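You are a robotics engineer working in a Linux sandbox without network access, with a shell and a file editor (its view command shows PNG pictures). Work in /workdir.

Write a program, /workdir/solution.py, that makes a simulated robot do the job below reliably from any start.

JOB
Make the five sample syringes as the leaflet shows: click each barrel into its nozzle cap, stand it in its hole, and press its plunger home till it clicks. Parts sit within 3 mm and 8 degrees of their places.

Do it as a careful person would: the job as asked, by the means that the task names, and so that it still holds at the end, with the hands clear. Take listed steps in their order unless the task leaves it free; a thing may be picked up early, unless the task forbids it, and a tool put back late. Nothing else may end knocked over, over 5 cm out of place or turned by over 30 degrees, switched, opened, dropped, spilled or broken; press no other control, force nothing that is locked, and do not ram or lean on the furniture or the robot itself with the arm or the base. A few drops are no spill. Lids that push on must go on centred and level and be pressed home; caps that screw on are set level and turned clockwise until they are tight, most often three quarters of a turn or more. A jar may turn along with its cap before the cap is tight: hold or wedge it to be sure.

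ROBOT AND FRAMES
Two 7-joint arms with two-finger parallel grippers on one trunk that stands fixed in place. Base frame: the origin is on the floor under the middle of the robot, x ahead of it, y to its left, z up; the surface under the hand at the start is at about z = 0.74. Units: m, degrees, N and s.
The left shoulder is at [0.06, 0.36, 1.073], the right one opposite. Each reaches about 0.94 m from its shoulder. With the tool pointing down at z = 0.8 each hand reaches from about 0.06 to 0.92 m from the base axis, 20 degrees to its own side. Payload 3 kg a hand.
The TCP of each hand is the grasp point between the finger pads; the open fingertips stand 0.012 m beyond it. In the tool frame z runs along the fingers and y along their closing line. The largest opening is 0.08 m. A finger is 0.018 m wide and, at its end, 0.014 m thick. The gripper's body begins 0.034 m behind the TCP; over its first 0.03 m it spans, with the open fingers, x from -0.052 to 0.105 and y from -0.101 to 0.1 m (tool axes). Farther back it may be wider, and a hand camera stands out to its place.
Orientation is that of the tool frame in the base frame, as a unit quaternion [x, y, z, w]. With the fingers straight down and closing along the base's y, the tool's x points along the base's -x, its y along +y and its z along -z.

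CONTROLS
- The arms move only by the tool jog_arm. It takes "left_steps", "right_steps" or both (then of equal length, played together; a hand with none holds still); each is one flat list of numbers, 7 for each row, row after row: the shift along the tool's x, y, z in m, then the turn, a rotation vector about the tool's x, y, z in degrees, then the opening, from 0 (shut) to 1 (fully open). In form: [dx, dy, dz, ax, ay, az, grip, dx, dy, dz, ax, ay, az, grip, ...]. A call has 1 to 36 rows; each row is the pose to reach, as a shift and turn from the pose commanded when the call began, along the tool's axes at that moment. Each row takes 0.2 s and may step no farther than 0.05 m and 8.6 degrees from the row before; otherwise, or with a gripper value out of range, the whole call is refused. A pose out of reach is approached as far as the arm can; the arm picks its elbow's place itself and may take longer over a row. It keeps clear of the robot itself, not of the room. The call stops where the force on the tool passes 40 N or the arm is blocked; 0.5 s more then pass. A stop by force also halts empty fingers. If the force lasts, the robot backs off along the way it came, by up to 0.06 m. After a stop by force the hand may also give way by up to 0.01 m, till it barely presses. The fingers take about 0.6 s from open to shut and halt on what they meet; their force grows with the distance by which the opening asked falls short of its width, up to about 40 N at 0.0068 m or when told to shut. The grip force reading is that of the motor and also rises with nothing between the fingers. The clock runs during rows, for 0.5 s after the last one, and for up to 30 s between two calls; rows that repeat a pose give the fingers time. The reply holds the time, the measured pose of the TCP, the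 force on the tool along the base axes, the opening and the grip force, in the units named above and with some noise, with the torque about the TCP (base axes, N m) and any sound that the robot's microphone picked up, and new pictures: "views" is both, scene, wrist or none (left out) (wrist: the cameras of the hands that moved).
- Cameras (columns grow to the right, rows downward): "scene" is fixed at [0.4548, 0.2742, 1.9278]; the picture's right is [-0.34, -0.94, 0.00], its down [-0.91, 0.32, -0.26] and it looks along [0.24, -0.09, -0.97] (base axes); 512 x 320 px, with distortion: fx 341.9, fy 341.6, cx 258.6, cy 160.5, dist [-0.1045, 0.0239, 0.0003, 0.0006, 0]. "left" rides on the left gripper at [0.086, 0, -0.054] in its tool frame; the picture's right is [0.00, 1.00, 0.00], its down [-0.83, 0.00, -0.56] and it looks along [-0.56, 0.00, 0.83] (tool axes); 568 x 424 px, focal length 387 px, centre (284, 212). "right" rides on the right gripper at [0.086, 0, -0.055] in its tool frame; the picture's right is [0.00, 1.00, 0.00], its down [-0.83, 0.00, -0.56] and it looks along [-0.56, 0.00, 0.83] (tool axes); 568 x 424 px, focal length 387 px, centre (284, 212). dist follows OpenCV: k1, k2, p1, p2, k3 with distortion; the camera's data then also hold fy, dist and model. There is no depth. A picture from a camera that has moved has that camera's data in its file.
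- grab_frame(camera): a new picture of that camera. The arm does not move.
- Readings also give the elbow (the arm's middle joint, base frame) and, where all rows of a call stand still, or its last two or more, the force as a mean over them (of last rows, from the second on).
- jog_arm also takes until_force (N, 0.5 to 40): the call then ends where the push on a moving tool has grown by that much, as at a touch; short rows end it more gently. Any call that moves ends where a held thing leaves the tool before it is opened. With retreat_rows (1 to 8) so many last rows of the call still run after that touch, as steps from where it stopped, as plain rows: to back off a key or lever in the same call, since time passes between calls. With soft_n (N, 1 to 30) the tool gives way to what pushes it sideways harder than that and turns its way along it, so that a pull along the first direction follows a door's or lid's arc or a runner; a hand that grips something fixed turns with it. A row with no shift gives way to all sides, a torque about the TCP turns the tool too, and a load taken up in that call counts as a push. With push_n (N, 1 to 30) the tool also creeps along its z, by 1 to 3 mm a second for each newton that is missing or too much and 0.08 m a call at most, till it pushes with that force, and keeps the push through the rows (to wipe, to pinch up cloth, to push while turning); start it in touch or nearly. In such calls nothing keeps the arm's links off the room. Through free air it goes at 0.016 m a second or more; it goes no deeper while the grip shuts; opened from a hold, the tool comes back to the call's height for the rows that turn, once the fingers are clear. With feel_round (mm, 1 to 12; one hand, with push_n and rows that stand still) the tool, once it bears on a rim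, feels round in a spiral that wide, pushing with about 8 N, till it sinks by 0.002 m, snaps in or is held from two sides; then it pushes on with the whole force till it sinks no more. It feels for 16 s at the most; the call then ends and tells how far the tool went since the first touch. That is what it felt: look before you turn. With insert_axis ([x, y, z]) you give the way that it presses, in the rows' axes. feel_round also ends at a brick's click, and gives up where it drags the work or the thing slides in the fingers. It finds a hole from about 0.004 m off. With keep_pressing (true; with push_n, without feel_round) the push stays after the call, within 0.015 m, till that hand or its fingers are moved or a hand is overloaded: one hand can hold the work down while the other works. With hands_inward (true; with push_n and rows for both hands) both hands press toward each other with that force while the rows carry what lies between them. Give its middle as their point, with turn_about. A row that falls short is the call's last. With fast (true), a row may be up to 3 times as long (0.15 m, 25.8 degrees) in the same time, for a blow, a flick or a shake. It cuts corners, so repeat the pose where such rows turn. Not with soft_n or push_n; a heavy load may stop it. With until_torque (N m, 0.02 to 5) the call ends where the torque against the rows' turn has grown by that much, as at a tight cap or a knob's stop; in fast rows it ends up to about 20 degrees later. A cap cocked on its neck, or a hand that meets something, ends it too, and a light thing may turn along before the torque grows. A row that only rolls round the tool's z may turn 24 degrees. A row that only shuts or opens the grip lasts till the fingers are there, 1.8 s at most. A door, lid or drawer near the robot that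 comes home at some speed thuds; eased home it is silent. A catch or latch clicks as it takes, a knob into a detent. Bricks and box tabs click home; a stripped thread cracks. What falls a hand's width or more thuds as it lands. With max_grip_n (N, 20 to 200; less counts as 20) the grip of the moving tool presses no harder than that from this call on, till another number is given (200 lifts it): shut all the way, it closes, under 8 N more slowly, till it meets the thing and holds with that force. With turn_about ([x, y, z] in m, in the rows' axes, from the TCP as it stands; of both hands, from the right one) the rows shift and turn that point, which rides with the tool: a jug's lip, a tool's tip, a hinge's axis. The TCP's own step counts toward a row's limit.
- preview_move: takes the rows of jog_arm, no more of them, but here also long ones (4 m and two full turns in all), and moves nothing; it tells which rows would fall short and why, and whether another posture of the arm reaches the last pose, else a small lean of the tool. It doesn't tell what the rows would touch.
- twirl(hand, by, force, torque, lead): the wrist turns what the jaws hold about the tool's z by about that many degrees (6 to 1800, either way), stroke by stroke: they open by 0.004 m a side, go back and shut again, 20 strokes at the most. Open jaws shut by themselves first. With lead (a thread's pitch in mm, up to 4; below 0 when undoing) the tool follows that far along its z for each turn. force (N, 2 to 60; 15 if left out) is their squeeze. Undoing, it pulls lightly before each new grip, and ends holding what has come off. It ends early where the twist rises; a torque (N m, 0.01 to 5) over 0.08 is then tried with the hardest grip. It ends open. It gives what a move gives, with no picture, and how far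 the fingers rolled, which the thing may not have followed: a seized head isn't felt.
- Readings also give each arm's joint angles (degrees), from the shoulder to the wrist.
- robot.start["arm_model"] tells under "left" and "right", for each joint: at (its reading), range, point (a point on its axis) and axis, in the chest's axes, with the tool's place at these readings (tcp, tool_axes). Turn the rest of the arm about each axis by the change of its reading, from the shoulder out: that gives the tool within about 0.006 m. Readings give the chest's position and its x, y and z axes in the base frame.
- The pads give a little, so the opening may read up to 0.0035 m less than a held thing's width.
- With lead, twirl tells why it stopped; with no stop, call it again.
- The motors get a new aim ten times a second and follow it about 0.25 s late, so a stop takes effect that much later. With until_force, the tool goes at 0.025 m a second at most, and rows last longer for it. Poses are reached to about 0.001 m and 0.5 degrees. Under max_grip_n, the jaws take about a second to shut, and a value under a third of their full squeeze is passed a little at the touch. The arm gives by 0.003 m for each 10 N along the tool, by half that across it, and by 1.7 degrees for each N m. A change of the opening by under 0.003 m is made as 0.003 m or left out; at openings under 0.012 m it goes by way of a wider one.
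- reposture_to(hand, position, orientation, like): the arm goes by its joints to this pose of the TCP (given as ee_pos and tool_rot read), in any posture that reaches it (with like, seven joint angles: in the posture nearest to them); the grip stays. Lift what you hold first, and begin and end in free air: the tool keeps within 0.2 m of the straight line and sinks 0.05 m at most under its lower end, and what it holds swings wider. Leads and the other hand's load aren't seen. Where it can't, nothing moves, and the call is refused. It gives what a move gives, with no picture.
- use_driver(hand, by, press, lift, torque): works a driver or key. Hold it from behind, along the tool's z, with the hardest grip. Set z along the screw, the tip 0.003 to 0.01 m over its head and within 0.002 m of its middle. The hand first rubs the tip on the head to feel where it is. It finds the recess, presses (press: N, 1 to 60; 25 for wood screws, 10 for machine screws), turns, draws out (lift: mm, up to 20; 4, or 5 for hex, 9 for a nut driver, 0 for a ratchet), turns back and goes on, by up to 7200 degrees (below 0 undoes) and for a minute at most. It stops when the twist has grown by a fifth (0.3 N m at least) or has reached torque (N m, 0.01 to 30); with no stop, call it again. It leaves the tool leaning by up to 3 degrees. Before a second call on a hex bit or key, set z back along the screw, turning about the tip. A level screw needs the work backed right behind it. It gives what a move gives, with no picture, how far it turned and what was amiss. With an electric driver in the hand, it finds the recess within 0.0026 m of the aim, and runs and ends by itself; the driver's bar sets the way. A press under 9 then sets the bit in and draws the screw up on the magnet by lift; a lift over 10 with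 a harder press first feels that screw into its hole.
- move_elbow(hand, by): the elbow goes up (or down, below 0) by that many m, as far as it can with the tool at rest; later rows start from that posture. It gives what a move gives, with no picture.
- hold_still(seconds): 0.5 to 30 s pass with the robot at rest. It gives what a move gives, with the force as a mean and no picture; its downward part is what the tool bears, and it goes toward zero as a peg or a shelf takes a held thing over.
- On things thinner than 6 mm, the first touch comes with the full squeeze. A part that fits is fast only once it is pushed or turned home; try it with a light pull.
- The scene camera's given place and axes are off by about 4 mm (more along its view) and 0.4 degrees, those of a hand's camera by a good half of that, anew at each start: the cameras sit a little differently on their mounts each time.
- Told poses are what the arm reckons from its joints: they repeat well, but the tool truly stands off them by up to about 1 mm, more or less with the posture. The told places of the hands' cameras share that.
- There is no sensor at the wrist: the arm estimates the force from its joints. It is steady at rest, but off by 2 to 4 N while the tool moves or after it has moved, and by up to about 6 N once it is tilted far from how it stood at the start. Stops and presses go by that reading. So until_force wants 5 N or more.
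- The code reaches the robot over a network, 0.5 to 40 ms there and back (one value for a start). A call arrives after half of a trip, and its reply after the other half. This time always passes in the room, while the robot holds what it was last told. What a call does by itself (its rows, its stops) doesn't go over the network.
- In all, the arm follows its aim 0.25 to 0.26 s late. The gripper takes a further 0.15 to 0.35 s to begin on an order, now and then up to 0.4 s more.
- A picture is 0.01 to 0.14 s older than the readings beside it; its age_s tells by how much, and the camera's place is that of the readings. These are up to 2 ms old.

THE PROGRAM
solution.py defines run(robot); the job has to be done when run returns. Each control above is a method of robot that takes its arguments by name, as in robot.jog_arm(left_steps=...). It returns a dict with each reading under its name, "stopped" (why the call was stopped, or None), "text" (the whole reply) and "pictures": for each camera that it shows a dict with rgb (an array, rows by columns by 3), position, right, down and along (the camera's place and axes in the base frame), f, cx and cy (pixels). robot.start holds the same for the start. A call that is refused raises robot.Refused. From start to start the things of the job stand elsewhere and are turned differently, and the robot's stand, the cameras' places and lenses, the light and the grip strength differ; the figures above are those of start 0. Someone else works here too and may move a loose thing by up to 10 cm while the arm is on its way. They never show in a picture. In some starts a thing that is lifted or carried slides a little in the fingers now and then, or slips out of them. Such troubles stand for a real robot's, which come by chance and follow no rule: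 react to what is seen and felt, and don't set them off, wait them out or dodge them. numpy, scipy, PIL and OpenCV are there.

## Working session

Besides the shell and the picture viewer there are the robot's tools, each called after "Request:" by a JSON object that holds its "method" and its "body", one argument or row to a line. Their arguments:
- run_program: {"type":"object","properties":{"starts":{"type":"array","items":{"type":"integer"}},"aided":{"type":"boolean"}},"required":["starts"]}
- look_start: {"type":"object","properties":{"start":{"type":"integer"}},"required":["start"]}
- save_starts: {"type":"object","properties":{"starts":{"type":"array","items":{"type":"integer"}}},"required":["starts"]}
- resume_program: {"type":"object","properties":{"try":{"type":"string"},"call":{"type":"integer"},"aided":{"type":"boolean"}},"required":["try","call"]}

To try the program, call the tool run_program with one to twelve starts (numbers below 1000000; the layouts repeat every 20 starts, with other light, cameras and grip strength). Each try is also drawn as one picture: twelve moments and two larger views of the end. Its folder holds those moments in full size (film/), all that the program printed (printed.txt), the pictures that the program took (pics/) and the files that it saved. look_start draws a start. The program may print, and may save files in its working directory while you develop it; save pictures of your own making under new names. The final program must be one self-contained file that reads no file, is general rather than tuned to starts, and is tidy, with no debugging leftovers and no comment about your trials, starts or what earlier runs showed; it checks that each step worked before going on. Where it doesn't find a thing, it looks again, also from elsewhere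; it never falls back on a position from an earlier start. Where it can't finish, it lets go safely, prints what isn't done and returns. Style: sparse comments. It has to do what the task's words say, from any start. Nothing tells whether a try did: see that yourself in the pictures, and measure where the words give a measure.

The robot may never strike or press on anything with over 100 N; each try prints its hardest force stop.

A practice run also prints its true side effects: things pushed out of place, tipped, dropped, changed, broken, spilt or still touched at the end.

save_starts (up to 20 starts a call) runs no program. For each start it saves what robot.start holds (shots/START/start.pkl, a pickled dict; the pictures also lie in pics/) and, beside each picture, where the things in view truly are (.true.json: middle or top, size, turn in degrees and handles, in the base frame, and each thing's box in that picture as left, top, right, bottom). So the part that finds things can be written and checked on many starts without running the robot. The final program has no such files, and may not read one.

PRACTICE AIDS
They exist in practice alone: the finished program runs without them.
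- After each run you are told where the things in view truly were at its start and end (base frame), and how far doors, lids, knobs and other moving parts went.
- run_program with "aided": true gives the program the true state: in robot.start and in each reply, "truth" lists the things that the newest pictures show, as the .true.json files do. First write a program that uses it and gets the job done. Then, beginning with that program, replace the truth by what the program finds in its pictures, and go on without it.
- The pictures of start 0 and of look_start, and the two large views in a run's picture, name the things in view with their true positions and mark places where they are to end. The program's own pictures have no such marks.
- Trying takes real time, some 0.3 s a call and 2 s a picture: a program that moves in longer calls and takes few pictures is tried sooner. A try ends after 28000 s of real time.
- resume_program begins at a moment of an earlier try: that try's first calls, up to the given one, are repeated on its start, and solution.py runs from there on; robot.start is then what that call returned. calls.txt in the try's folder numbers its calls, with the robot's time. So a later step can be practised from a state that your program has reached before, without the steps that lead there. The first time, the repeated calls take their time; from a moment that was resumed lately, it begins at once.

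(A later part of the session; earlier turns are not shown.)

```bash
cd /workdir && cat src/a_model.py; cat dbg.py dev.py mk.py sb.sh sv.py
```

```text
"""Assembles five sample syringes with two arms, guided by the hand cameras."""
import copy
import functools
import itertools

import cv2
import numpy as np
from scipy.sparse.csgraph import dijkstra
from scipy.spatial.transform import Rotation

MM = 1e-3
TABLE_Z = 0.74
UP = np.array([0.0, 0.0, 1.0])
HANDS = ("left", "right")
SIZES = ("5 ml", "10 ml", "20 ml", "30 ml", "60 ml")

# Surfaces: the five size colours come first. Each has a tint (RGB over its largest channel) and a brightness.
WHITE, GREY, DARK, HOLE, TABLE, PAPER, ROBOT = range(5, 12)
LOOKS = np.array([[1, .30, .31, .62], [.22, .47, 1, .65], [1, .83, .27, .75], [.35, 1, .58, .5], [1, .5, .22, .75],
                  [.93, .94, 1, .92], [.92, .92, 1, .5], [.88, .9, 1, .32], [.88, .9, 1, .08], [.57, .75, 1, .5],
                  [1, 1, .95, .5], [.95, .95, 1, .6]])
LABELS = np.array([0, 1, 2, 3, 4, WHITE, WHITE, DARK, DARK, TABLE, WHITE, WHITE])
CORNER, CELL = np.array([0.42, -0.86]), 4 * MM

BARREL_L = np.array([78, 104, 110, 118, 136]) * MM
BODY_R = np.array([7.2, 8.9, 11.0, 12.8, 15.3]) * MM
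FLANGE_R = BODY_R + 4.9 * MM
NOZZLE_R = np.array([1.75, 2.35, 2.95, 3.55, 4.15]) * MM
NOZZLE_L = 12 * MM
CAP_R = np.array([5.85, 6.45, 7.05, 7.65, 8.3]) * MM
CAP_L = 26 * MM
PLUNGER_L = BARREL_L + 1 * MM
PISTON_R = BODY_R - 1.05 * MM
DISC_R = BODY_R + 3 * MM
PITCH = 54 * MM
RACK_H = 64 * MM
CAPPED = 14 * MM  # the nozzle's tip over the foot of its clicked cap
SEATED = 18 * MM  # the same tip over the foot of the rack
PRESSED = 15 * MM  # the foot of the clicked plunger over that tip
TABLE_SPAN = np.array([[-0.22, -0.65], [0.3, 0.65]])  # the bench around the rack, which is bolted to it
LEAFLET_LEAN = 20


def unit(v):
    v = np.asarray(v, float)
    return v / np.maximum(np.linalg.norm(v, axis=-1, keepdims=True), 1e-12)


def spaced(low, high, step):
    return np.linspace(low, high, int(np.ceil((high - low) / step)) + 1)


def turn(rotvec):
    return Rotation.from_rotvec(rotvec).as_matrix()


def about(axis, degrees):
    return turn(np.asarray(axis, float) * np.radians(degrees))


def heading(degrees):
    return np.array([np.cos(np.radians(degrees)), np.sin(np.radians(degrees)), 0.0])


def frame(z, x=None):
    z = unit(z)
    if x is None:
        x = np.eye(3)[np.argmin(abs(z))]
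    x = unit(x - z * (z @ x))
    return np.column_stack([x, np.cross(z, x), z])


def pose(position=(0, 0, 0), rotation=None):
    T = np.eye(4)
    T[:3, 3] = position
    if rotation is not None:
        T[:3, :3] = rotation
    return T


def apply(T, points):
    return np.asarray(points) @ T[:3, :3].T + T[:3, 3]


def local(T, points):
    return (np.asarray(points) - T[:3, 3]) @ T[:3, :3]


def apply_all(poses, points):
    return points @ poses[:, :3, :3].transpose(0, 2, 1) + poses[:, None, :3, 3]


def swing(a, b):
    """The smallest turn that takes the direction a to b."""
    normal = np.cross(a, b)
    return turn(unit(normal) * np.arctan2(np.linalg.norm(normal), a @ b))


def difference(A, B):
    """The shift and the rotation vector in degrees, along the axes of A, that lead from pose A to B."""
    return local(A, B[:3, 3]), Rotation.from_matrix(A[:3, :3].T @ B[:3, :3]).as_rotvec(degrees=True)


def shifted(T, shift):
    T = np.array(T)
    T[..., :3, 3] += shift
    return T


DOWN = frame(-UP, np.array([-1.0, 0, 0]))
CAMERA = pose([0.0856, 0, -0.0546], frame([-0.562, 0, 0.827], np.array([0, 1.0, 0])))
END_FOR_END = pose(UP * (CAP_L + 1.2 * MM), about([1, 0, 0], 180))


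def box(low, high, surface=ROBOT):
    low, high = np.array(low) * MM, np.array(high) * MM
    return (low + high) / 2, (high - low) / 2, surface


class Thing:
    """A rigid body of rods along its z (z0, z1, radius, surface), boxes and holes (x, y, z, radius)."""

    def __init__(self, kind, size=None, rods=(), boxes=(), holes=()):
        self.kind, self.size = kind, size
        self.rods, self.boxes, self.holes = list(rods), list(boxes), list(holes)
        self.T = None
        self.hand = None

    def __str__(self):
        return self.kind if self.size is None else f"{SIZES[self.size]} {self.kind}"

    def at(self, T):
        other = copy.copy(self)
        other.T, other.hand = T, None
        return other

    def world(self, tools):
        return tools[self.hand] @ self.T if self.hand else self.T

    @property
    def top(self):
        return max(z1 for _, z1, _, _ in self.rods)

    @property
    def foot(self):
        return min(z0 for z0, _, _, _ in self.rods)

    @property
    def middle(self):
        return UP * (self.foot + self.top) / 2 if self.rods else self.boxes[0][0]

    @property
    def place(self):
        return apply(self.T, self.middle)

    def below(self, rise):
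        """How far the rods reach below the origin when the axis has that upward part."""
        flat = np.sqrt(np.maximum(1 - rise ** 2, 0))
        return np.max([r * flat - z * rise for z0, z1, r, _ in self.rods for z in (z0, z1)], 0)

    def skin(self, step):
        points = []
        for z0, z1, r, _ in self.rods:
            rings = [(z, r) for z in spaced(z0, z1, step)] + [(z, q) for z in (z0, z1) for q in np.arange(0, r, step)]
            points += [UP * z + q * heading(a) for z, q in rings for a in spaced(0, 360, 57 * step / max(q, 1e-4))[1:]]
        for centre, half, _ in self.boxes:
            cells = np.stack(np.meshgrid(*[spaced(-h, h, step) for h in half]), -1).reshape(-1, 3)
            points += list(centre + cells[(abs(cells) > half - 1e-6).any(1)])
        return np.array(points)

    def distance(self, points):
        """The distance of points from the thing, below zero inside it."""
        p = local(self.T, points)
        across = np.hypot(p[..., 0], p[..., 1])
        gaps = [np.stack([across - r, abs(p[..., 2] - (z0 + z1) / 2) - (z1 - z0) / 2], -1) for z0, z1, r, _ in self.rods]
        gaps += [abs(p - centre) - half for centre, half, _ in self.boxes]
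        return np.min([np.linalg.norm(np.maximum(g, 0), axis=-1) + np.minimum(g.max(-1), 0) for g in gaps], 0)


def make_barrel(i):
    top, r = BARREL_L[i], BODY_R[i]
    return Thing("barrel", i, rods=[(0.3 * MM, 12.35 * MM, NOZZLE_R[i], WHITE), (12.35 * MM, top - 14.5 * MM, r, WHITE),
                                    (top - 14.5 * MM, top - 5.4 * MM, r, i), (top - 5.4 * MM, top - 3.5 * MM, r, WHITE),
                                    (top - 3.5 * MM, top - 0.6 * MM, FLANGE_R[i], WHITE)])


def make_cap(i):
    return Thing("cap", i, rods=[(1.4 * MM, CAP_L - 0.2 * MM, CAP_R[i], i)], holes=[(0, 0, CAP_L - 1.15 * MM, CAP_R[i] - 3.65 * MM)])


def make_plunger(i):
    top = PLUNGER_L[i]
    return Thing("plunger", i, rods=[(1.6 * MM, 8 * MM, PISTON_R[i], i), (8 * MM, top - 3.5 * MM, 0.82 * PISTON_R[i], WHITE),
                                     (top - 3.5 * MM, top - 0.9 * MM, DISC_R[i], i)])


def make_rack():
    labels = [box((-30.1, 88 - 54 * i, 2), (-29, 128 - 54 * i, 18), i) for i in range(5)]
    posts = [box((-4.5, y - 4.5, 20), (4.5, y + 4.5, 67.5), ROBOT) for y in (-140, 140)]
    return Thing("rack", boxes=[box((-30, -150, 0), (30, 150, 20), GREY), box((-24, -150, 58), (24, 150, 64), GREY),
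                                box((-15, -170, 0), (15, 170, 4), GREY)] + labels + posts,
                 holes=[(0, (2 - i) * PITCH, 17 * MM, CAP_R[i] + 0.53 * MM) for i in range(5)])


def make_holder(kind, length, width, height, radii):
    return Thing(kind, boxes=[box((-width / 2, -length / 2, 0), (width / 2, length / 2, height), DARK)],
                 holes=[(0, (k - 2) * PITCH, (height - 0.8) * MM, r) for k, r in enumerate(radii)])


def make_holders():
    return [make_holder("cap holder", 260, 70, 18, CAP_R[[1, 4, 0, 2, 3]] + 0.7 * MM),
            make_holder("barrel holder", 270, 60, 36, BODY_R[[2, 0, 4, 3, 1]] + 0.9 * MM),
            make_holder("plunger holder", 270, 60, 34, PISTON_R[[1, 3, 4, 0, 2]] + 0.8 * MM)]


def make_leaflet():
    """The front sheet of the leaflet's stand, which leans back by LEAFLET_LEAN."""
    return Thing("leaflet", boxes=[box((0, -210, 0), (2, 210, 281), PAPER)])


def make_hand(width):
    half = width / 2 / MM
    boxes = [box((-22, -102, -62), (22, 102, -34)), box((-32, -104, -128), (32, 105, -62)),
             box((-75, -75, -150), (0, 0, -108)), box((-52, -17, -77), (-20, 17, -42)),
             box((78, -14, -80), (101, 14, -44)), box((101, -14, -78), (114, 14, -52)), box((20, -8, -98), (90, 8, -62))]
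    for side, (x, y0, y1, z0, z1) in itertools.product((1, -1), ((9, 0, 14.5, 0, 12), (9, 0, 20, -13, 0), (11, 7, 26, -34, -13))):
        low, high = sorted([side * (half + y0), side * (half + y1)])
        boxes.append(box((-x, low, z0), (x, high, z1)))
    return Thing("hand", rods=[(-0.29, -0.128, 0.047, ROBOT)], boxes=boxes)


@functools.lru_cache(None)
def hand_skin(millimetres, coarse=1):
    hand = make_hand(millimetres * MM)
    pieces = ((Thing("wrist", rods=hand.rods), 14), (Thing("palm", boxes=hand.boxes[:-6]), 9), (Thing("fingers", boxes=hand.boxes[-6:]), 4.5))
    points = np.vstack([piece.skin(coarse * step * MM) for piece, step in pieces])
    return points[hand.at(np.eye(4)).distance(points) > -0.5 * MM]


# ---- practice-only instrumentation ----
import pickle,time,base64,traceback
np.set_printoptions(precision=2,suppress=True,linewidth=200)
class Proxy:
    def __init__(s,robot,start=None,n=0):
        s._r=robot; s.start={**(start or {}),**{k:v for k,v in robot.start.items() if v is not None and k!='pictures' or not start}}; s.Refused=robot.Refused; s.n=n; s.clock=0; s.truth=[]; s.log=open('log.txt','w'); s.pics=0
    def __getattr__(s,name):
        def call(**kw):
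            try: r=getattr(s._r,name)(**kw)
            except s.Refused as e: print('   REFUSED',name,e,file=s.log,flush=True); raise
            s.n+=1; s.clock=r.get('clock',s.clock)
            if name=='grab_frame': s.truth=r.get('truth') or []; s.pics+=1
            h=kw.get('hand') or next((k for k in HANDS if k+'_steps' in kw),None)
            if h: print('      c%d'%s.n,name[:3],h[0],np.array(r[h+'_ee_pos'])*1e3,'F',r[h+'_ft_force'],'w',r[h+'_width'],kw.get('until_force',''),r.get('heard') or '',(r['stopped'] or '')[:110],file=s.log,flush=True)
            elif r.get('heard'): print('      heard',r['heard'],file=s.log)
            return r
        return call
def dump_scene(sc): return dict(things={str(t):(t.T,t.hand,t.rods) for t in sc.things},pressed=[p.size for p in sc.pressed],unexplored=[u.boxes for u in sc.unexplored])
def load_scene(sc,d):
    sc.things=[t for t in sc.things if str(t) in d['things']]
    for t in sc.things: t.T,t.hand,t.rods=d['things'][str(t)]
    sc.pressed={sc.plungers[i] for i in d['pressed']}; sc.unexplored=[Thing('unexplored',boxes=b).at(pose(TABLE_Z*UP)) for b in d['unexplored']]
def gangle(T): return np.degrees(np.arctan2(-T[0,2],-T[2,2]))
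BaseJob=Job
class Job(BaseJob):
    def __init__(s,robot):
        st=pickle.loads(base64.b64decode(STATE)) if 'STATE' in globals() else None
        fake={'arm_model':st['model'],'pictures':{h:{'rgb':np.full((424,568,3),100)} for h in HANDS}} if st else None
        super().__init__(Proxy(robot,fake,st['call'] if st else 0)); s.meta=open('meta.pkl','wb'); s.k=0; s.st=st; s.t0=time.process_time()
        if st:
            load_scene(s.scene,st['scene']); s.k=st['k']
            for h in HANDS: s.cameras[h].mount,s.cameras[h].gain=st['cams'][h]
            s.openings=st['openings']; s.destination=st['dest']; s.grip=st['grip'] and Grip(*st['grip'])
            s.current=next((t for t in s.scene.things if str(t)==st['current']),None)
    def say(s,*a): print(*a,file=s.robot.log,flush=True)
    def state(s):
        return dict(k=s.k,call=s.robot.n,scene=dump_scene(s.scene),cams={h:(c.mount,c.gain) for h,c in s.cameras.items()},openings=dict(s.openings),dest=s.destination,
            grip=s.grip and (s.grip.T,s.grip.width),current=str(s.current),tools=dict(s.tools),widths=dict(s.widths),joints=dict(s.joints),model=s.robot.start['arm_model'],chest=s.robot.start['chest position'])
    def survey(s):
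        if not s.st:
            super().survey(); s.say('surveyed; mounts',*[x for c in s.cameras.values() for D in [np.linalg.inv(CAMERA)@c.mount] for x in (D[:3,3]*1e3,Rotation.from_matrix(D[:3,:3]).as_rotvec(degrees=True))])
    def step(s):
        pickle.dump(('step',s.state()),s.meta); s.meta.flush()
        s.say('STEP',s.k,'call',s.robot.n,'clock',s.robot.clock,'cpu %.0f'%(time.process_time()-s.t0),'held',s.scene.held); s.k+=1
        if s.k>globals().get('STOP',999): return True
        try: return super().step()
        except (Setback,s.robot.Refused) as e: s.say('  SETBACK',e); raise
    def picture(s,hand):
        v=super().picture(hand); v.n=s.robot.pics-1
        pickle.dump(('view',dict(s.state(),hand=hand,f=v.f,c=v.centre+.5,truth=s.robot.truth)),s.meta); s.meta.flush(); s.say('      pic',v.n,hand)
        return v
    def true(s,t):
        p=s.scene.whereabouts(t); L=[x for x in s.robot.truth if t.kind in x['name']]
        if not L: return ''
        x=min(L,key=lambda x:np.linalg.norm(x['centre']-p)); T=t.world(s.tools)
        return 'err %s tilt %s'%((apply(T,UP*x['size'][2]/2)-x['centre'])*1e3,x['tilt'])
    def note(s,tag,*a):
        if tag=='hold':
            p,T,q=a; s.say('  hold',p,'q %.2f'%q,'foot',(T[:3,3]-s.grip.T[:3,3])*1e3,'ang %.1f y %.1f'%(gangle(T)-gangle(s.grip.T),np.degrees(T[1,2])))
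        elif tag=='line':
            p,t,met,views,A,B=a; s.say('  line',p,t,[v.n for v in views],*met.values(),'corr',(B-A)[:3,3]*1e3,'foot',(p.T[:3,3]-s.grip.T[:3,3])*1e3,'target',t.T[:3,3]*1e3,np.degrees(t.T[:2,2]))
        elif tag=='aligned':
            p,t,m=a; s.say('  aligned',(apply(p.world(s.tools),UP*p.foot)-apply(t.T,m))*1e3,np.degrees(p.world(s.tools)[:2,2]))
        elif tag=='push': s.say('  push',a[2],a[0].get('heard'))
        elif tag=='plan':
            c,t,pick,place=a[0]; s.say('  plan %.1f'%c,t,pick.hand,'pinch' if pick.grip.pinch else '%.0f'%gangle(pick.grip.T),t.place,'' if place is None else place[:2,3])
        elif tag=='standing': s.say('  standing',*[(str(p),m,(p.T[:3,3]-s.scene.goal(p)[0][:3,3])*1e3) for p,m in a[1].items()])
        else: s.say(' ',tag,*[round(x,4) if isinstance(x,float) else x for x in a])
    def finish(s):
        if 'STOP' not in globals(): super().finish()
        print('steps',s.k,'calls',s.robot.n,'pics',s.robot.pics,'clock',s.robot.clock,'cpu %.0f'%(time.process_time()-s.t0))
import glob,pickle,time
for _f in sorted(glob.glob('/workdir/src/*.py')): exec(compile(open(_f).read(),_f,'exec'))
np.set_printoptions(precision=4,suppress=True,linewidth=170)
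def cams(s):
    st=pickle.load(open(f'/workdir/shots/{s}/start.pkl','rb')); return {h:Camera(h,st['pictures'][h]) for h in HANDS}
def loadview(f,cameras):
    d=pickle.load(open(f,'rb')); l=d['last']
    tools={h:pose(l[h+'_ee_pos'],Rotation.from_quat(l[h+'_tool_rot']).as_matrix()) for h in HANDS}
    hand=min(HANDS,key=lambda h:np.linalg.norm(apply(tools[h],[.086,0,-.054])-d['pic']['position']))
    v=View(cameras[hand],d['pic'],tools,l[hand+'_width'],[]); v.truth=d.get('truth'); v.name=f.split('/')[-1]
    return v
SURVEYS={int(d.split('start')[1]):d for d in glob.glob('/workdir/runs/00[78]_*')}
def survey(s):
    c=cams(s); return [loadview(f'{SURVEYS[s]}/s{n:02d}.pkl',c) for n in range(16)]
NAMES=['five','ten','twenty','thirty','sixty']
def true_things(L):
    out={}
    for t in L:
        c=np.array(t['centre']); n=t['name']; tl=np.radians(t['tilt']); d=heading(t['yaw']+90)*np.sin(tl)+UP*np.cos(tl)
        if n=='plunger': th=make_plunger(np.argmin(abs(PLUNGER_L-t['size'][2])))
        elif n=='nozzle cap': th=make_cap([12,13,14,16,17].index(round(t['size'][0]*1e3)))
        elif 'millil' in n: th=make_barrel(NAMES.index(n.split()[0]))
        elif 'holder' not in n: continue
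        else:
            th=[h for h in make_holders() if h.kind==n][0]; th.T=pose([*c[:2],.74],about(UP,t['yaw']+90)); out[n]=th
            if 'cap' in n: r=make_rack(); r.T=pose([c[0]+.13,c[1],.74]); out['rack']=r
            continue
        th.T=pose(c-d*t['size'][2]/2,frame(d)); out[str(th)]=th
    return out
def draw(view,things,others=(),S=2,reach=2,crop=None):
    im=cv2.resize(view.rgb[:,:,::-1].astype(np.uint8),None,fx=S,fy=S,interpolation=cv2.INTER_CUBIC)
    for t in things:
        m=match_edges(view,t,others,reach)
        if not m: continue
        P=view.project(apply(t.world(view.tools),m['own']))
        for a,b in zip(P,m['uv']):
            cv2.circle(im,tuple(((b+.5)*S).astype(int)),1,(0,255,0) if np.linalg.norm(a-b)<1 else (255,0,255),-1)
            cv2.circle(im,tuple(((a+.5)*S).astype(int)),0,(0,0,255),-1)
    return im
def grid(ims,cols,out):
    H=max(i.shape[0] for i in ims);W=max(i.shape[1] for i in ims)
    ims=[cv2.copyMakeBorder(i,0,H-i.shape[0],0,W-i.shape[1],0) for i in ims]
    while len(ims)%cols: ims.append(ims[0]*0)
    cv2.imwrite('/workdir/view/'+out,np.vstack([np.hstack(ims[i:i+cols]) for i in range(0,len(ims),cols)]))
def all_things(): return [make_rack()]+make_holders()+[make_leaflet()]+[mk(i) for mk in(make_plunger,make_barrel,make_cap) for i in range(5)]
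def found(s):
    F=pickle.load(open(f'/workdir/view/found{s}.pkl','rb')); return [t.at(F[str(t)]) for t in all_things() if str(t) in F]
PAL=np.array([(60,60,255),(255,120,50),(60,220,255),(80,220,80),(30,130,255),(255,255,255),(0,0,0),(60,60,60),(0,0,0),(110,70,40)],np.uint8)
def crops(V,p,R=40,S=3):
    o=[]
    for v in V:
        uv=v.project(p)
        if v.shows(uv,-20): o.append(cv2.resize(np.vstack([cv2.getRectSubPix(a,(2*R,2*R),tuple(uv.round()+.5)) for a in(v.rgb[...,::-1].astype(np.uint8),PAL[v.surfaces])]),None,fx=S,fy=S,interpolation=0))
    return o
from mk import meta
exec(open('/workdir/dbg.py').read().split('BaseJob=Job')[0])
class Run:
    def __init__(s,d):
        s.d=glob.glob('/workdir/runs/'+d)[0]; M=meta(s.d); s.V=[x for t,x in M if t=='view']; s.S={x['k']:x for t,x in M if t=='step'}
        s.P=[p for p in sorted(glob.glob(s.d+'/pics/*.png'),key=lambda p:int(p.split('/')[-1].split('_')[0])) if '/000_' not in p]
    def job(s,st):
        class R: Refused=KeyError
        R.start={'chest position':st['chest'],'chest axes':np.eye(3),'arm_model':st['model'],'pictures':{h:{'rgb':np.full((424,568,3),100)} for h in HANDS}}
        for h in HANDS: R.start.update({h+'_ee_pos':st['tools'][h][:3,3],h+'_tool_rot':Rotation.from_matrix(st['tools'][h][:3,:3]).as_quat(),h+'_width':st['widths'][h],h+'_joint angles':st['joints'][h]})
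        j=Job(R); load_scene(j.scene,st['scene']); j.grip=st['grip'] and Grip(*st['grip']); j.destination=st['dest']
        for h in HANDS: j.cameras[h].mount,j.cameras[h].gain=st['cams'][h]
        j.by={str(t):t for t in j.scene.things}; return j
    def step(s,k): return s.job(s.S[k])
    def at(s,n): return s.job(s.V[n])
    def view(s,n):
        st=s.V[n]; j=s.job(st); h=st['hand']
        v=View(j.cameras[h],dict(rgb=cv2.imread(s.P[n])[...,::-1],f=st['f'],cx=st['c'][0],cy=st['c'][1]),j.tools,j.widths[h],j.shape(other_hand(h))); v.truth=st['truth']; v.n=n; return v
def overlay(v,things,S=1):
    im=cv2.resize(v.rgb[:,:,::-1].astype(np.uint8),None,fx=S,fy=S,interpolation=cv2.INTER_CUBIC)
    for t in things:
        T=t.world(v.tools); p=apply(T,outline(t,local(T,v.eye),.002)[0]); p=p[unhidden(p,v.eye,things,v.tools)]
        for a in v.project(p):
            if abs(a).max()<2000: cv2.circle(im,tuple(((a+.5)*S).astype(int).tolist()),0 if S<1.5 else 1,(255,0,255),-1)
    cv2.putText(im,str(v.n),(4,16),0,.55,(0,255,255),1); return im
def topview(things,c,R=.17,N=400,extra=()):
    g=np.linspace(R,-R,N); P=np.dstack([*np.meshgrid(c[0]+g,c[1]+g,indexing='ij'),np.full((N,N),.74)]).reshape(-1,3); eye=np.array([c[0],c[1],50.])
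    rays=unit(P-eye); d,o,s=cast(list(things)+list(extra),None,eye,rays); z=eye[2]+d*rays[:,2]
    im=(LOOKS[s,:3]*LOOKS[s,3:]*255*np.clip(.8+(z[:,None]-.74)*5,0,1.3)).clip(0,255).reshape(N,N,3)[...,::-1].astype(np.uint8).copy(); return im
"""mk.py [final] | [stop=N] [from=RUNDIR:STEP] [extra.py]"""
import sys,glob,pickle,base64
def meta(d):
    f=open(d+'/meta.pkl','rb'); o=[]
    try:
        while 1: o.append(pickle.load(f))
    except Exception: return o
if __name__=='__main__':
    s=''.join(open(f).read() for f in sorted(glob.glob('/workdir/src/*.py')))
    if 'final' not in sys.argv:
        s+=open('/workdir/dbg.py').read()
        for a in sys.argv[1:]:
            if a.startswith('stop='): s+='\nSTOP=%s\n'%a[5:]
            elif a.startswith('from='):
                d,k=a[5:].split(':'); d=glob.glob('/workdir/runs/'+d)[0]; st=[x for t,x in meta(d) if t=='step' and x['k']==int(k)][0]
                s+='\nSTATE=%r\n'%base64.b64encode(pickle.dumps(st)).decode(); print(d,'call',st['call'])
            else: s+=open(a).read()
    compile(s,'s','exec'); open('/workdir/solution.py','w').write(s)
#!/bin/bash
# sb.sh RUN : plans, setbacks and the last picture before each
awk '/^STEP/{s=$2} /^      pic/{p=$2} /  plan/{pl=$0} /SETBACK/{print "step",s,"pic",p,$0," <-",pl}' runs/$1/log.txt | cut -c1-190
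from dev import *
import sys
o=[]
for a in sys.argv[1:]:
    if '_' in a: R=Run(a)
    else: o.append(overlay(R.view(int(a)),R.at(int(a)).scene.known))
grid(o,2 if len(o)<5 else 3,'a.png')
```

```bash
cd /workdir && cat src/b_vision.py; cat ed.py tplan.py
```

```text
def features(rgb):
    top = np.maximum(rgb.max(-1, keepdims=True), 1.0)
    return np.concatenate([(rgb + 6) / (top + 6), 0.45 * np.log((top + 6) / 255)], -1)


NOMINAL = np.column_stack([LOOKS[:, :3], 0.45 * np.log(LOOKS[:, 3])])


def classify(rgb):
    """Labels each pixel as a size colour, TABLE, WHITE or DARK, judged against the table around it."""
    h, s, v = cv2.split(cv2.cvtColor(cv2.GaussianBlur(rgb, (0, 0), 0.7) / 255, cv2.COLOR_RGB2HSV))
    table = (abs(h - 216) < 10) & (s > 0.3) & (s < 0.54)
    sums = cv2.resize(np.dstack([s * table, v * table, table]), None, fx=0.125, fy=0.125, interpolation=cv2.INTER_AREA)
    sums = cv2.GaussianBlur(sums, (0, 0), 5) + 0.02 * sums.mean((0, 1)) + 1e-4 * np.array([0.42, 0.5, 1])
    table_s, table_v = cv2.split(cv2.resize(sums[..., :2] / sums[..., 2:], h.shape[::-1]))
    labels = np.where(v > 0.83 * table_v, WHITE, DARK).astype(np.uint8)
    lit = v > 0.25 * table_v
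    labels[lit & (abs(h - 218) < 14) & (s > 0.27)] = TABLE
    vivid = (s > table_s + 0.13) | ((s > table_s + 0.03) & (s * v > 1.55 * table_s * table_v))
    for size, (hue, spread, strong) in enumerate(((356, 14, s > 0.38), (223, 12, vivid), (53, 15, s > 0.3),
                                                  (145, 30, s > 0.3), (24, 14, s > 0.35))):
        labels[lit & (abs((h - hue + 180) % 360 - 180) < spread) & strong] = size
    return labels


class Camera:
    """A hand camera: its place in the tool frame, refined as it works, and its white balance from the open pads."""

    def __init__(self, hand, picture):
        self.hand, self.mount = hand, CAMERA.copy()
        pads = picture["rgb"][335:385, np.r_[75:125, 445:495]].reshape(-1, 3)
        cast = pads[pads.max(1) < 245].sum(0) + 1.0
        self.gain = cast.max() / cast


class View:
    """A hand camera's picture with the tool poses, the finger opening and the other arm's shape at its time."""

    def __init__(self, camera, picture, tools, width, other_arm):
        self.camera, self.hand, self.tools, self.width, self.other_arm = camera, camera.hand, dict(tools), width, other_arm
        self.rgb = np.minimum(picture["rgb"] * camera.gain, 255).astype(np.float32)
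        self.f = picture["f"]
        self.centre = np.array([picture["cx"], picture["cy"]]) - 0.5
        self.surfaces = classify(self.rgb)

    @property
    def T(self):
        return self.tools[self.hand] @ self.camera.mount

    @property
    def eye(self):
        return self.T[:3, 3]

    def moved(self, shift):
        other = copy.copy(self)
        other.tools = {**self.tools, self.hand: shifted(self.tools[self.hand], shift)}
        return other

    def project(self, points):
        q = local(self.T, points)
        return q[..., :2] / np.maximum(q[..., 2:], 1e-3) * self.f + self.centre

    def rays(self, uv):
        q = (np.asarray(uv, float) - self.centre) / self.f
        return unit(np.concatenate([q, np.ones_like(q[..., :1])], -1) @ self.T[:3, :3].T)

    def surface_at(self, uv):
        u, v = np.moveaxis(np.clip(np.rint(uv), 0, np.array(self.surfaces.shape[::-1]) - 1).astype(int), -1, 0)
        return self.surfaces[v, u]

    def shows(self, uv, border=4):
        """Tells which pixels lie in the picture and clear of the camera's own fingers."""
        rows, columns = self.rgb.shape[:2]
        u, v = uv[..., 0], uv[..., 1]
        gap = self.width / 2
        inner = (gap - 2.5 * MM) * self.f / 0.108 - border
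        outer = (gap + 18 * MM) * self.f / 0.098 + border + 1.1 * np.maximum(v - 320, 0)
        aside = abs(u - self.centre[0])
        fingers = (v > 302 - border) & (aside > inner) & (aside < outer)
        return (u > border) & (u < columns - 1 - border) & (v > border) & (v < rows - 1 - border) & ~fingers


def sample(image, uv):
    flat = np.asarray(uv, np.float32).reshape(-1, 1, 2)
    parts = [cv2.remap(image, flat[k:k + 30000], None, cv2.INTER_LINEAR, borderMode=cv2.BORDER_REPLICATE)
             for k in range(0, len(flat), 30000)]
    return np.concatenate(parts).reshape(uv.shape[:-1] + image.shape[2:])


def cast(things, tools, eye, rays):
    """Returns, for each ray, the distance, the index of the thing (-1: the table) and the surface it meets."""
    reach = np.where(rays[:, 2] < -1e-3, (TABLE_Z - 4 * MM - eye[2]) / np.minimum(rays[:, 2], -1e-3), 9.0)
    owner, surface = np.full(len(rays), -1), np.full(len(rays), TABLE)
    for k, thing in enumerate(things):
        T = thing.world(tools)
        o, d = local(T, eye), rays @ T[:3, :3]
        d = np.where(abs(d) < 1e-9, 1e-9, d)
        spans = []
        if thing.rods:
            a, b = (d[:, :2] ** 2).sum(1), d[:, :2] @ o[:2]
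        for z0, z1, r, s in thing.rods:
            square = b * b - a * (o[:2] @ o[:2] - r * r)
            if square.max(initial=-1) > 0:
                root = np.where(square > 0, np.sqrt(abs(square)), -1)
                t0, t1 = (z0 - o[2]) / d[:, 2], (z1 - o[2]) / d[:, 2]
                spans.append((np.maximum((-b - root) / a, np.minimum(t0, t1)),
                              np.minimum((root - b) / a, np.maximum(t0, t1)), s))
        for centre, half, s in thing.boxes:
            middle, extent = (centre - o) / d, half / abs(d)
            spans.append(((middle - extent).max(1), (middle + extent).min(1), s))
        for enter, leave, s in spans:
            hit = (enter < leave) & (enter > 0) & (enter < reach)
            reach[hit], owner[hit], surface[hit] = enter[hit], k, s
    return reach, owner, surface


def outline(thing, eye, step):
    """Points on the thing's edges and silhouette as seen from `eye` (all in its frame): point, tangent, tag."""
    rows = []

    def add(points, tangents, tag):
        rows.append(np.column_stack([points, np.broadcast_to(tangents, points.shape), np.full(len(points), tag)]))

    def line(a, b, tag, inset, spacing):
        length = np.linalg.norm(b - a)
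        t = np.linspace(inset, length - inset, max(1, int(length / spacing))) / length
        add(a + t[:, None] * (b - a), unit(b - a), tag)

    def circle(centre, r, tag):
        a = np.linspace(0, 2 * np.pi, max(10, int(2 * np.pi * r / step)), endpoint=False)
        radial = np.column_stack([np.cos(a), np.sin(a), 0 * a])
        add(centre + r * radial, np.cross(UP, radial), tag)

    away, bearing = np.hypot(*eye[:2]), np.degrees(np.arctan2(eye[1], eye[0]))
    for k, (z0, z1, r, s) in enumerate(thing.rods):
        if thing.kind == "plunger" and s == WHITE:
            continue
        circle(UP * z0, r, 10 * k)
        circle(UP * z1, r, 10 * k + 1)
        if away > r and z1 - z0 > 2.8 * MM:
            for side in (1, -1):
                radial = r * heading(bearing + side * np.degrees(np.arccos(r / away)))
                line(radial + UP * z0, radial + UP * z1, 10 * k + 2, 1.3 * MM, step)
    for k, (centre, half, _) in enumerate(thing.boxes):
        for axis, a, b in itertools.product(range(3), (1, -1), (1, -1)):
            if half[axis] > 2.5 * MM:
                line(centre + half * np.roll([-1, a, b], axis), centre + half * np.roll([1, a, b], axis), 100 + k,
                     1.5 * MM, step * (3 if half[axis] > 0.05 else 1))
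    for k, (x, y, z, r) in enumerate(thing.holes):
        if eye[2] > z + 0.3 * np.hypot(eye[0] - x, eye[1] - y):
            circle(np.array([x, y, z]), r, -1 - k)
    rows = np.vstack(rows)
    return rows[:, :3], rows[:, 3:6], rows[:, 6].astype(int)


def match_edges(view, thing, others, reach):
    """Finds the thing's visible edges within `reach` pixels of where its pose puts them."""
    T, eye = thing.world(view.tools), view.eye
    distance = max(np.linalg.norm(T[:3, 3] - eye), 0.1)
    own, tangents, tags = outline(thing, local(T, eye), 3.5 * distance / view.f)
    points = apply(T, own)
    uv = view.project(points)
    keep = view.shows(uv, reach + 2)
    if not keep.any():
        return None
    own, points, tangents, tags, uv = own[keep], points[keep], tangents[keep] @ T[:3, :3].T, tags[keep], uv[keep]
    along = unit(view.project(points + 1e-4 * tangents) - uv)
    normal = along[:, ::-1] * [1, -1]
    scene = [thing] + [o for o in others if o is not thing] + view.other_arm
    depth, owner, surface = (x.reshape(4, -1) for x in cast(
        scene, view.tools, eye, view.rays(np.vstack([uv + t * normal for t in (-0.5, 0.5, -2, 2)]))))
    span = np.linalg.norm(points - eye, axis=1)
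    hidden = (depth[:2] < span - np.where(owner[:2] == 0, 0.02, 0.002)).any(0) | (depth[:2] < span - 0.003).all(0)
    for k in np.unique(tags[tags < 0]):
        rim = tags == k
        inward = ((view.project(apply(T, thing.holes[-1 - k][:3])) - uv[rim]) * normal[rim]).sum(1) > 0
        for side in (0, 2):
            surface[side + inward, np.flatnonzero(rim)] = HOLE
    contrast = NOMINAL[surface[1]] - NOMINAL[surface[0]]
    contrast[tags < 0, :3] = 0
    keep = (~hidden & (owner[:2] == 0).any(0) & (np.linalg.norm(contrast, axis=1) > 0.15)
            & (surface[:2] == surface[2:]).all(0) & (surface != ROBOT).all(0))
    if not keep.any():
        return None
    own, tags, uv, along, normal, contrast = (x[keep] for x in (own, tags, uv, along, normal, contrast))
    surface = surface[:2, keep]

    t = np.arange(-2 * int(reach) - 6, 2 * int(reach) + 7) / 2
    grid = uv[:, None, None] + t[:, None, None] * normal[:, None, None] + np.array([-1, 0, 1])[:, None] * along[:, None, None]
    rgb = sample(view.rgb, grid).mean(2)
    look = features(rgb)
    before, after = (look[:, 1:-11] + look[:, 3:-9]) / 2, (look[:, 9:-3] + look[:, 11:-1]) / 2
    change = (look[:, 8:-4] - look[:, 4:-8] + after - before) / 2
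    # Along shallow rays the table glares or ends, so the contrast may lie either way.
    shallow = (view.rays(uv)[:, 2:] > -0.75) & (tags >= 0)[:, None]
    strength = np.maximum(np.einsum("ntk,nk->nt", change, unit(contrast)), 0.7 * shallow * np.linalg.norm(change, axis=2))
    stray = sum(((side[..., :3] - NOMINAL[s, None, :3]) ** 2).sum(-1) * (s <= WHITE)[:, None]
                for side, s in zip((before, after), surface))
    merit = strength * np.exp(-stray / 0.5) * np.exp(-0.35 * (t[6:-6] / reach) ** 2)
    rows, best = np.arange(len(uv)), merit.argmax(1)
    found = (merit[rows, best] > 0.07) & (best > 0) & (best < merit.shape[1] - 1)
    near = rgb[rows[:, None], best[:, None] + np.arange(13)]
    level = np.einsum("ntk,nk->nt", near, unit(near[:, 9:12].mean(1) - near[:, 1:4].mean(1)))
    slope = level[:, 2:] - level[:, :-2]
    peak = 2 + slope[:, 2:-2].argmax(1)
    weight = np.maximum(slope - 0.4 * slope[rows, peak, None], 0) * (abs(np.arange(11) - peak[:, None]) <= 3) + 1e-9
    shift = t[6 + best] + ((weight * np.arange(11)).sum(1) / weight.sum(1) - 5) / 2
    bright = np.clip((near[:, 9:12].mean((1, 2)) - near[:, 1:4].mean((1, 2))) / 100, -1, 1)
    worth = np.minimum(12 / (tags[:, None] == tags).sum(1), 1) if thing.rods else np.ones(len(tags))
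    return dict(own=own[found], normal=normal[found], uv=(uv + shift[:, None] * normal)[found], worth=worth[found],
                weight=np.minimum(merit[rows, best] / 0.25, 1)[found], bright=bright[found], expected=worth.sum())


def fit(free, views, others=(), reaches=(6, 3, 2), mounts=None, drift=0.0):
    """Fits poses to the edges in the views.

    `free` maps each thing to the spread allowed for its shift and turn along the base axes (the tool's if it is
    held); `mounts` does so for the cameras, and `drift` for the place of the hand in each view. Returns, for each
    thing, how much of its edge was met and how much was expected.
    """
    things = list(free)
    cameras = list({v.hand: v.camera for v in views}.values()) if mounts is not None else []
    first_view = 6 * len(things) + 6 * len(cameras)
    per_view = [[d, d, d, 0.3] for d in np.broadcast_to(drift, len(views))]
    spread = np.concatenate([free[t] for t in things] + [mounts] * len(cameras) + per_view) + 1e-7
    total = np.zeros(len(spread))
    for reach in reaches:
        matches = [(i, j, match_edges(v, t, others, reach)) for i, t in enumerate(things) for j, v in enumerate(views)]
        matches = [m for m in matches if m[2]]
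        for scale in (reach / 2, reach / 3, reach / 4, reach / 4):
            H, g = np.diag(spread ** -2.0), total / spread ** 2
            for i, j, m in matches:
                thing, view = things[i], views[j]
                T, C = thing.world(view.tools), view.T
                points = apply(T, m["own"])
                q = local(C, points)
                at = first_view + 4 * j
                m["miss"] = ((view.project(points) - m["uv"]) * m["normal"]).sum(1) + total[at + 3] * m["bright"]
                pull = view.f / q[:, 2:] * np.column_stack([m["normal"], -(m["normal"] * q[:, :2]).sum(1) / q[:, 2]])
                push = pull @ C[:3, :3].T
                carrier = view.tools[thing.hand] if thing.hand else pose(thing.place)
                axes, pivot = carrier[:3, :3], carrier[:3, 3]
                J = [push @ axes, np.cross(points - pivot, push) @ axes, -push * (thing.hand != view.hand), m["bright"]]
                index = [*range(6 * i, 6 * i + 6), *range(at, at + 4)]
                if cameras:
                    J += [-pull, -np.cross(q, pull)]
                    start = 6 * (len(things) + cameras.index(view.camera))
                    index += range(start, start + 6)
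                J = np.column_stack(J)
                w = m["weight"] / (1 + (m["miss"] / scale) ** 2) ** 2 / 0.8 ** 2
                H[np.ix_(index, index)] += J.T @ (J * w[:, None])
                g[index] += J.T @ (w * m["miss"])
            step = -spread * np.linalg.solve(H * np.outer(spread, spread), g * spread)
            total += step
            for thing, s in zip(things, step[:6 * len(things)].reshape(-1, 6)):
                pivot = np.zeros(3) if thing.hand else thing.place
                thing.T = pose(pivot + s[:3], turn(s[3:])) @ shifted(thing.T, -pivot)
            for camera, s in zip(cameras, step[6 * len(things):first_view].reshape(-1, 6)):
                camera.mount = camera.mount @ pose(s[:3], turn(s[3:]))
            views = [view.moved(s[:3]) for view, s in zip(views, step[first_view:].reshape(-1, 4))]
    met = {t: np.zeros(2) for t in things}
    for i, _, m in matches:
        met[things[i]] += m["worth"] @ (abs(m["miss"]) < 1), m["expected"]
    return met
class F:
    def __init__(s,p): s.p='/workdir/src/'+p+'.py'; s.s=open(s.p).read()
    def r(s,a,b):
        assert s.s.count(a)==1,(s.s.count(a),a); s.s=s.s.replace(a,b); s.w()
    def between(s,a,b,new):
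        assert s.s.count(a)==1,(s.s.count(a),a); i=s.s.index(a); j=s.s.index(b,i); s.s=s.s[:i]+new+s.s[j:]; s.w()
    def w(s): open(s.p,'w').write(s.s)
from dev import *
import sys
np.set_printoptions(precision=2)
def scene_of(s):
    if s not in SURVEYS: return Run(f'014_start{s}').step(0).scene
    sc=Scene({}); F=pickle.load(open(f'view/found{s}.pkl','rb')); TR=true_things([t for n in range(16) for t in pickle.load(open(f'{SURVEYS[s]}/s{n:02d}.pkl','rb'))['truth']])
    for t in sc.things: t.T=F.get(str(t)) if str(t) in F else TR[str(t)].T
    sc.unexplored=[]; return sc
def planner_of(s):
    st=pickle.load(open(f'shots/{s}/start.pkl','rb')); C={h:Chain(st['arm_model'][h],pose(st['chest position'])) for h in HANDS}
    P=Planner(scene_of(s),C); P.by={str(t):t for t in P.scene.things}; return P
def gname(s): return '%s%s%.0f%s'%(s.hand[0].upper(),'p' if abs(s.grip.T[1,2])>.5 else '',np.degrees(np.arctan2(-s.grip.T[0,2],-s.grip.T[2,2])),'/%d'%s.grip.skew if s.grip.skew else '')
def dry(P):
    sc=P.scene; o=[]; cur=None
    for parts in(sc.barrels,sc.plungers):
        for n in range(25):
            todo=[p for p in parts if not sc.fitted(p)]
            if not todo: break
            c=P.choose(todo,cur)
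            if not c: o.append(f'STUCK {[str(p) for p in todo]}'); break
            cur,t,pick,place=c
            o.append(f'{t.kind[0]}{t.size}:{gname(pick)}({pick.cost:.0f})'+('' if place is None else '>%.2f,%.2f'%tuple(place[:2,3])+'^'*int(place[2,2]>.9)))
            if place is None:
                if sc.cap_for(t): sc.things.remove(sc.cap_for(t))
                t.T=sc.goal(t)[0]
                if t.kind=='plunger' and min(x.cost for x in P.press_stances(t))>2: o[-1]+='PRESS?'
            else: t.T=place
    return o
if __name__=='__main__':
  for s in map(int,sys.argv[1:]):
    t0=time.time(); o=dry(planner_of(s)); print(s,'%.0fs'%(time.time()-t0),*o,flush=True)
```

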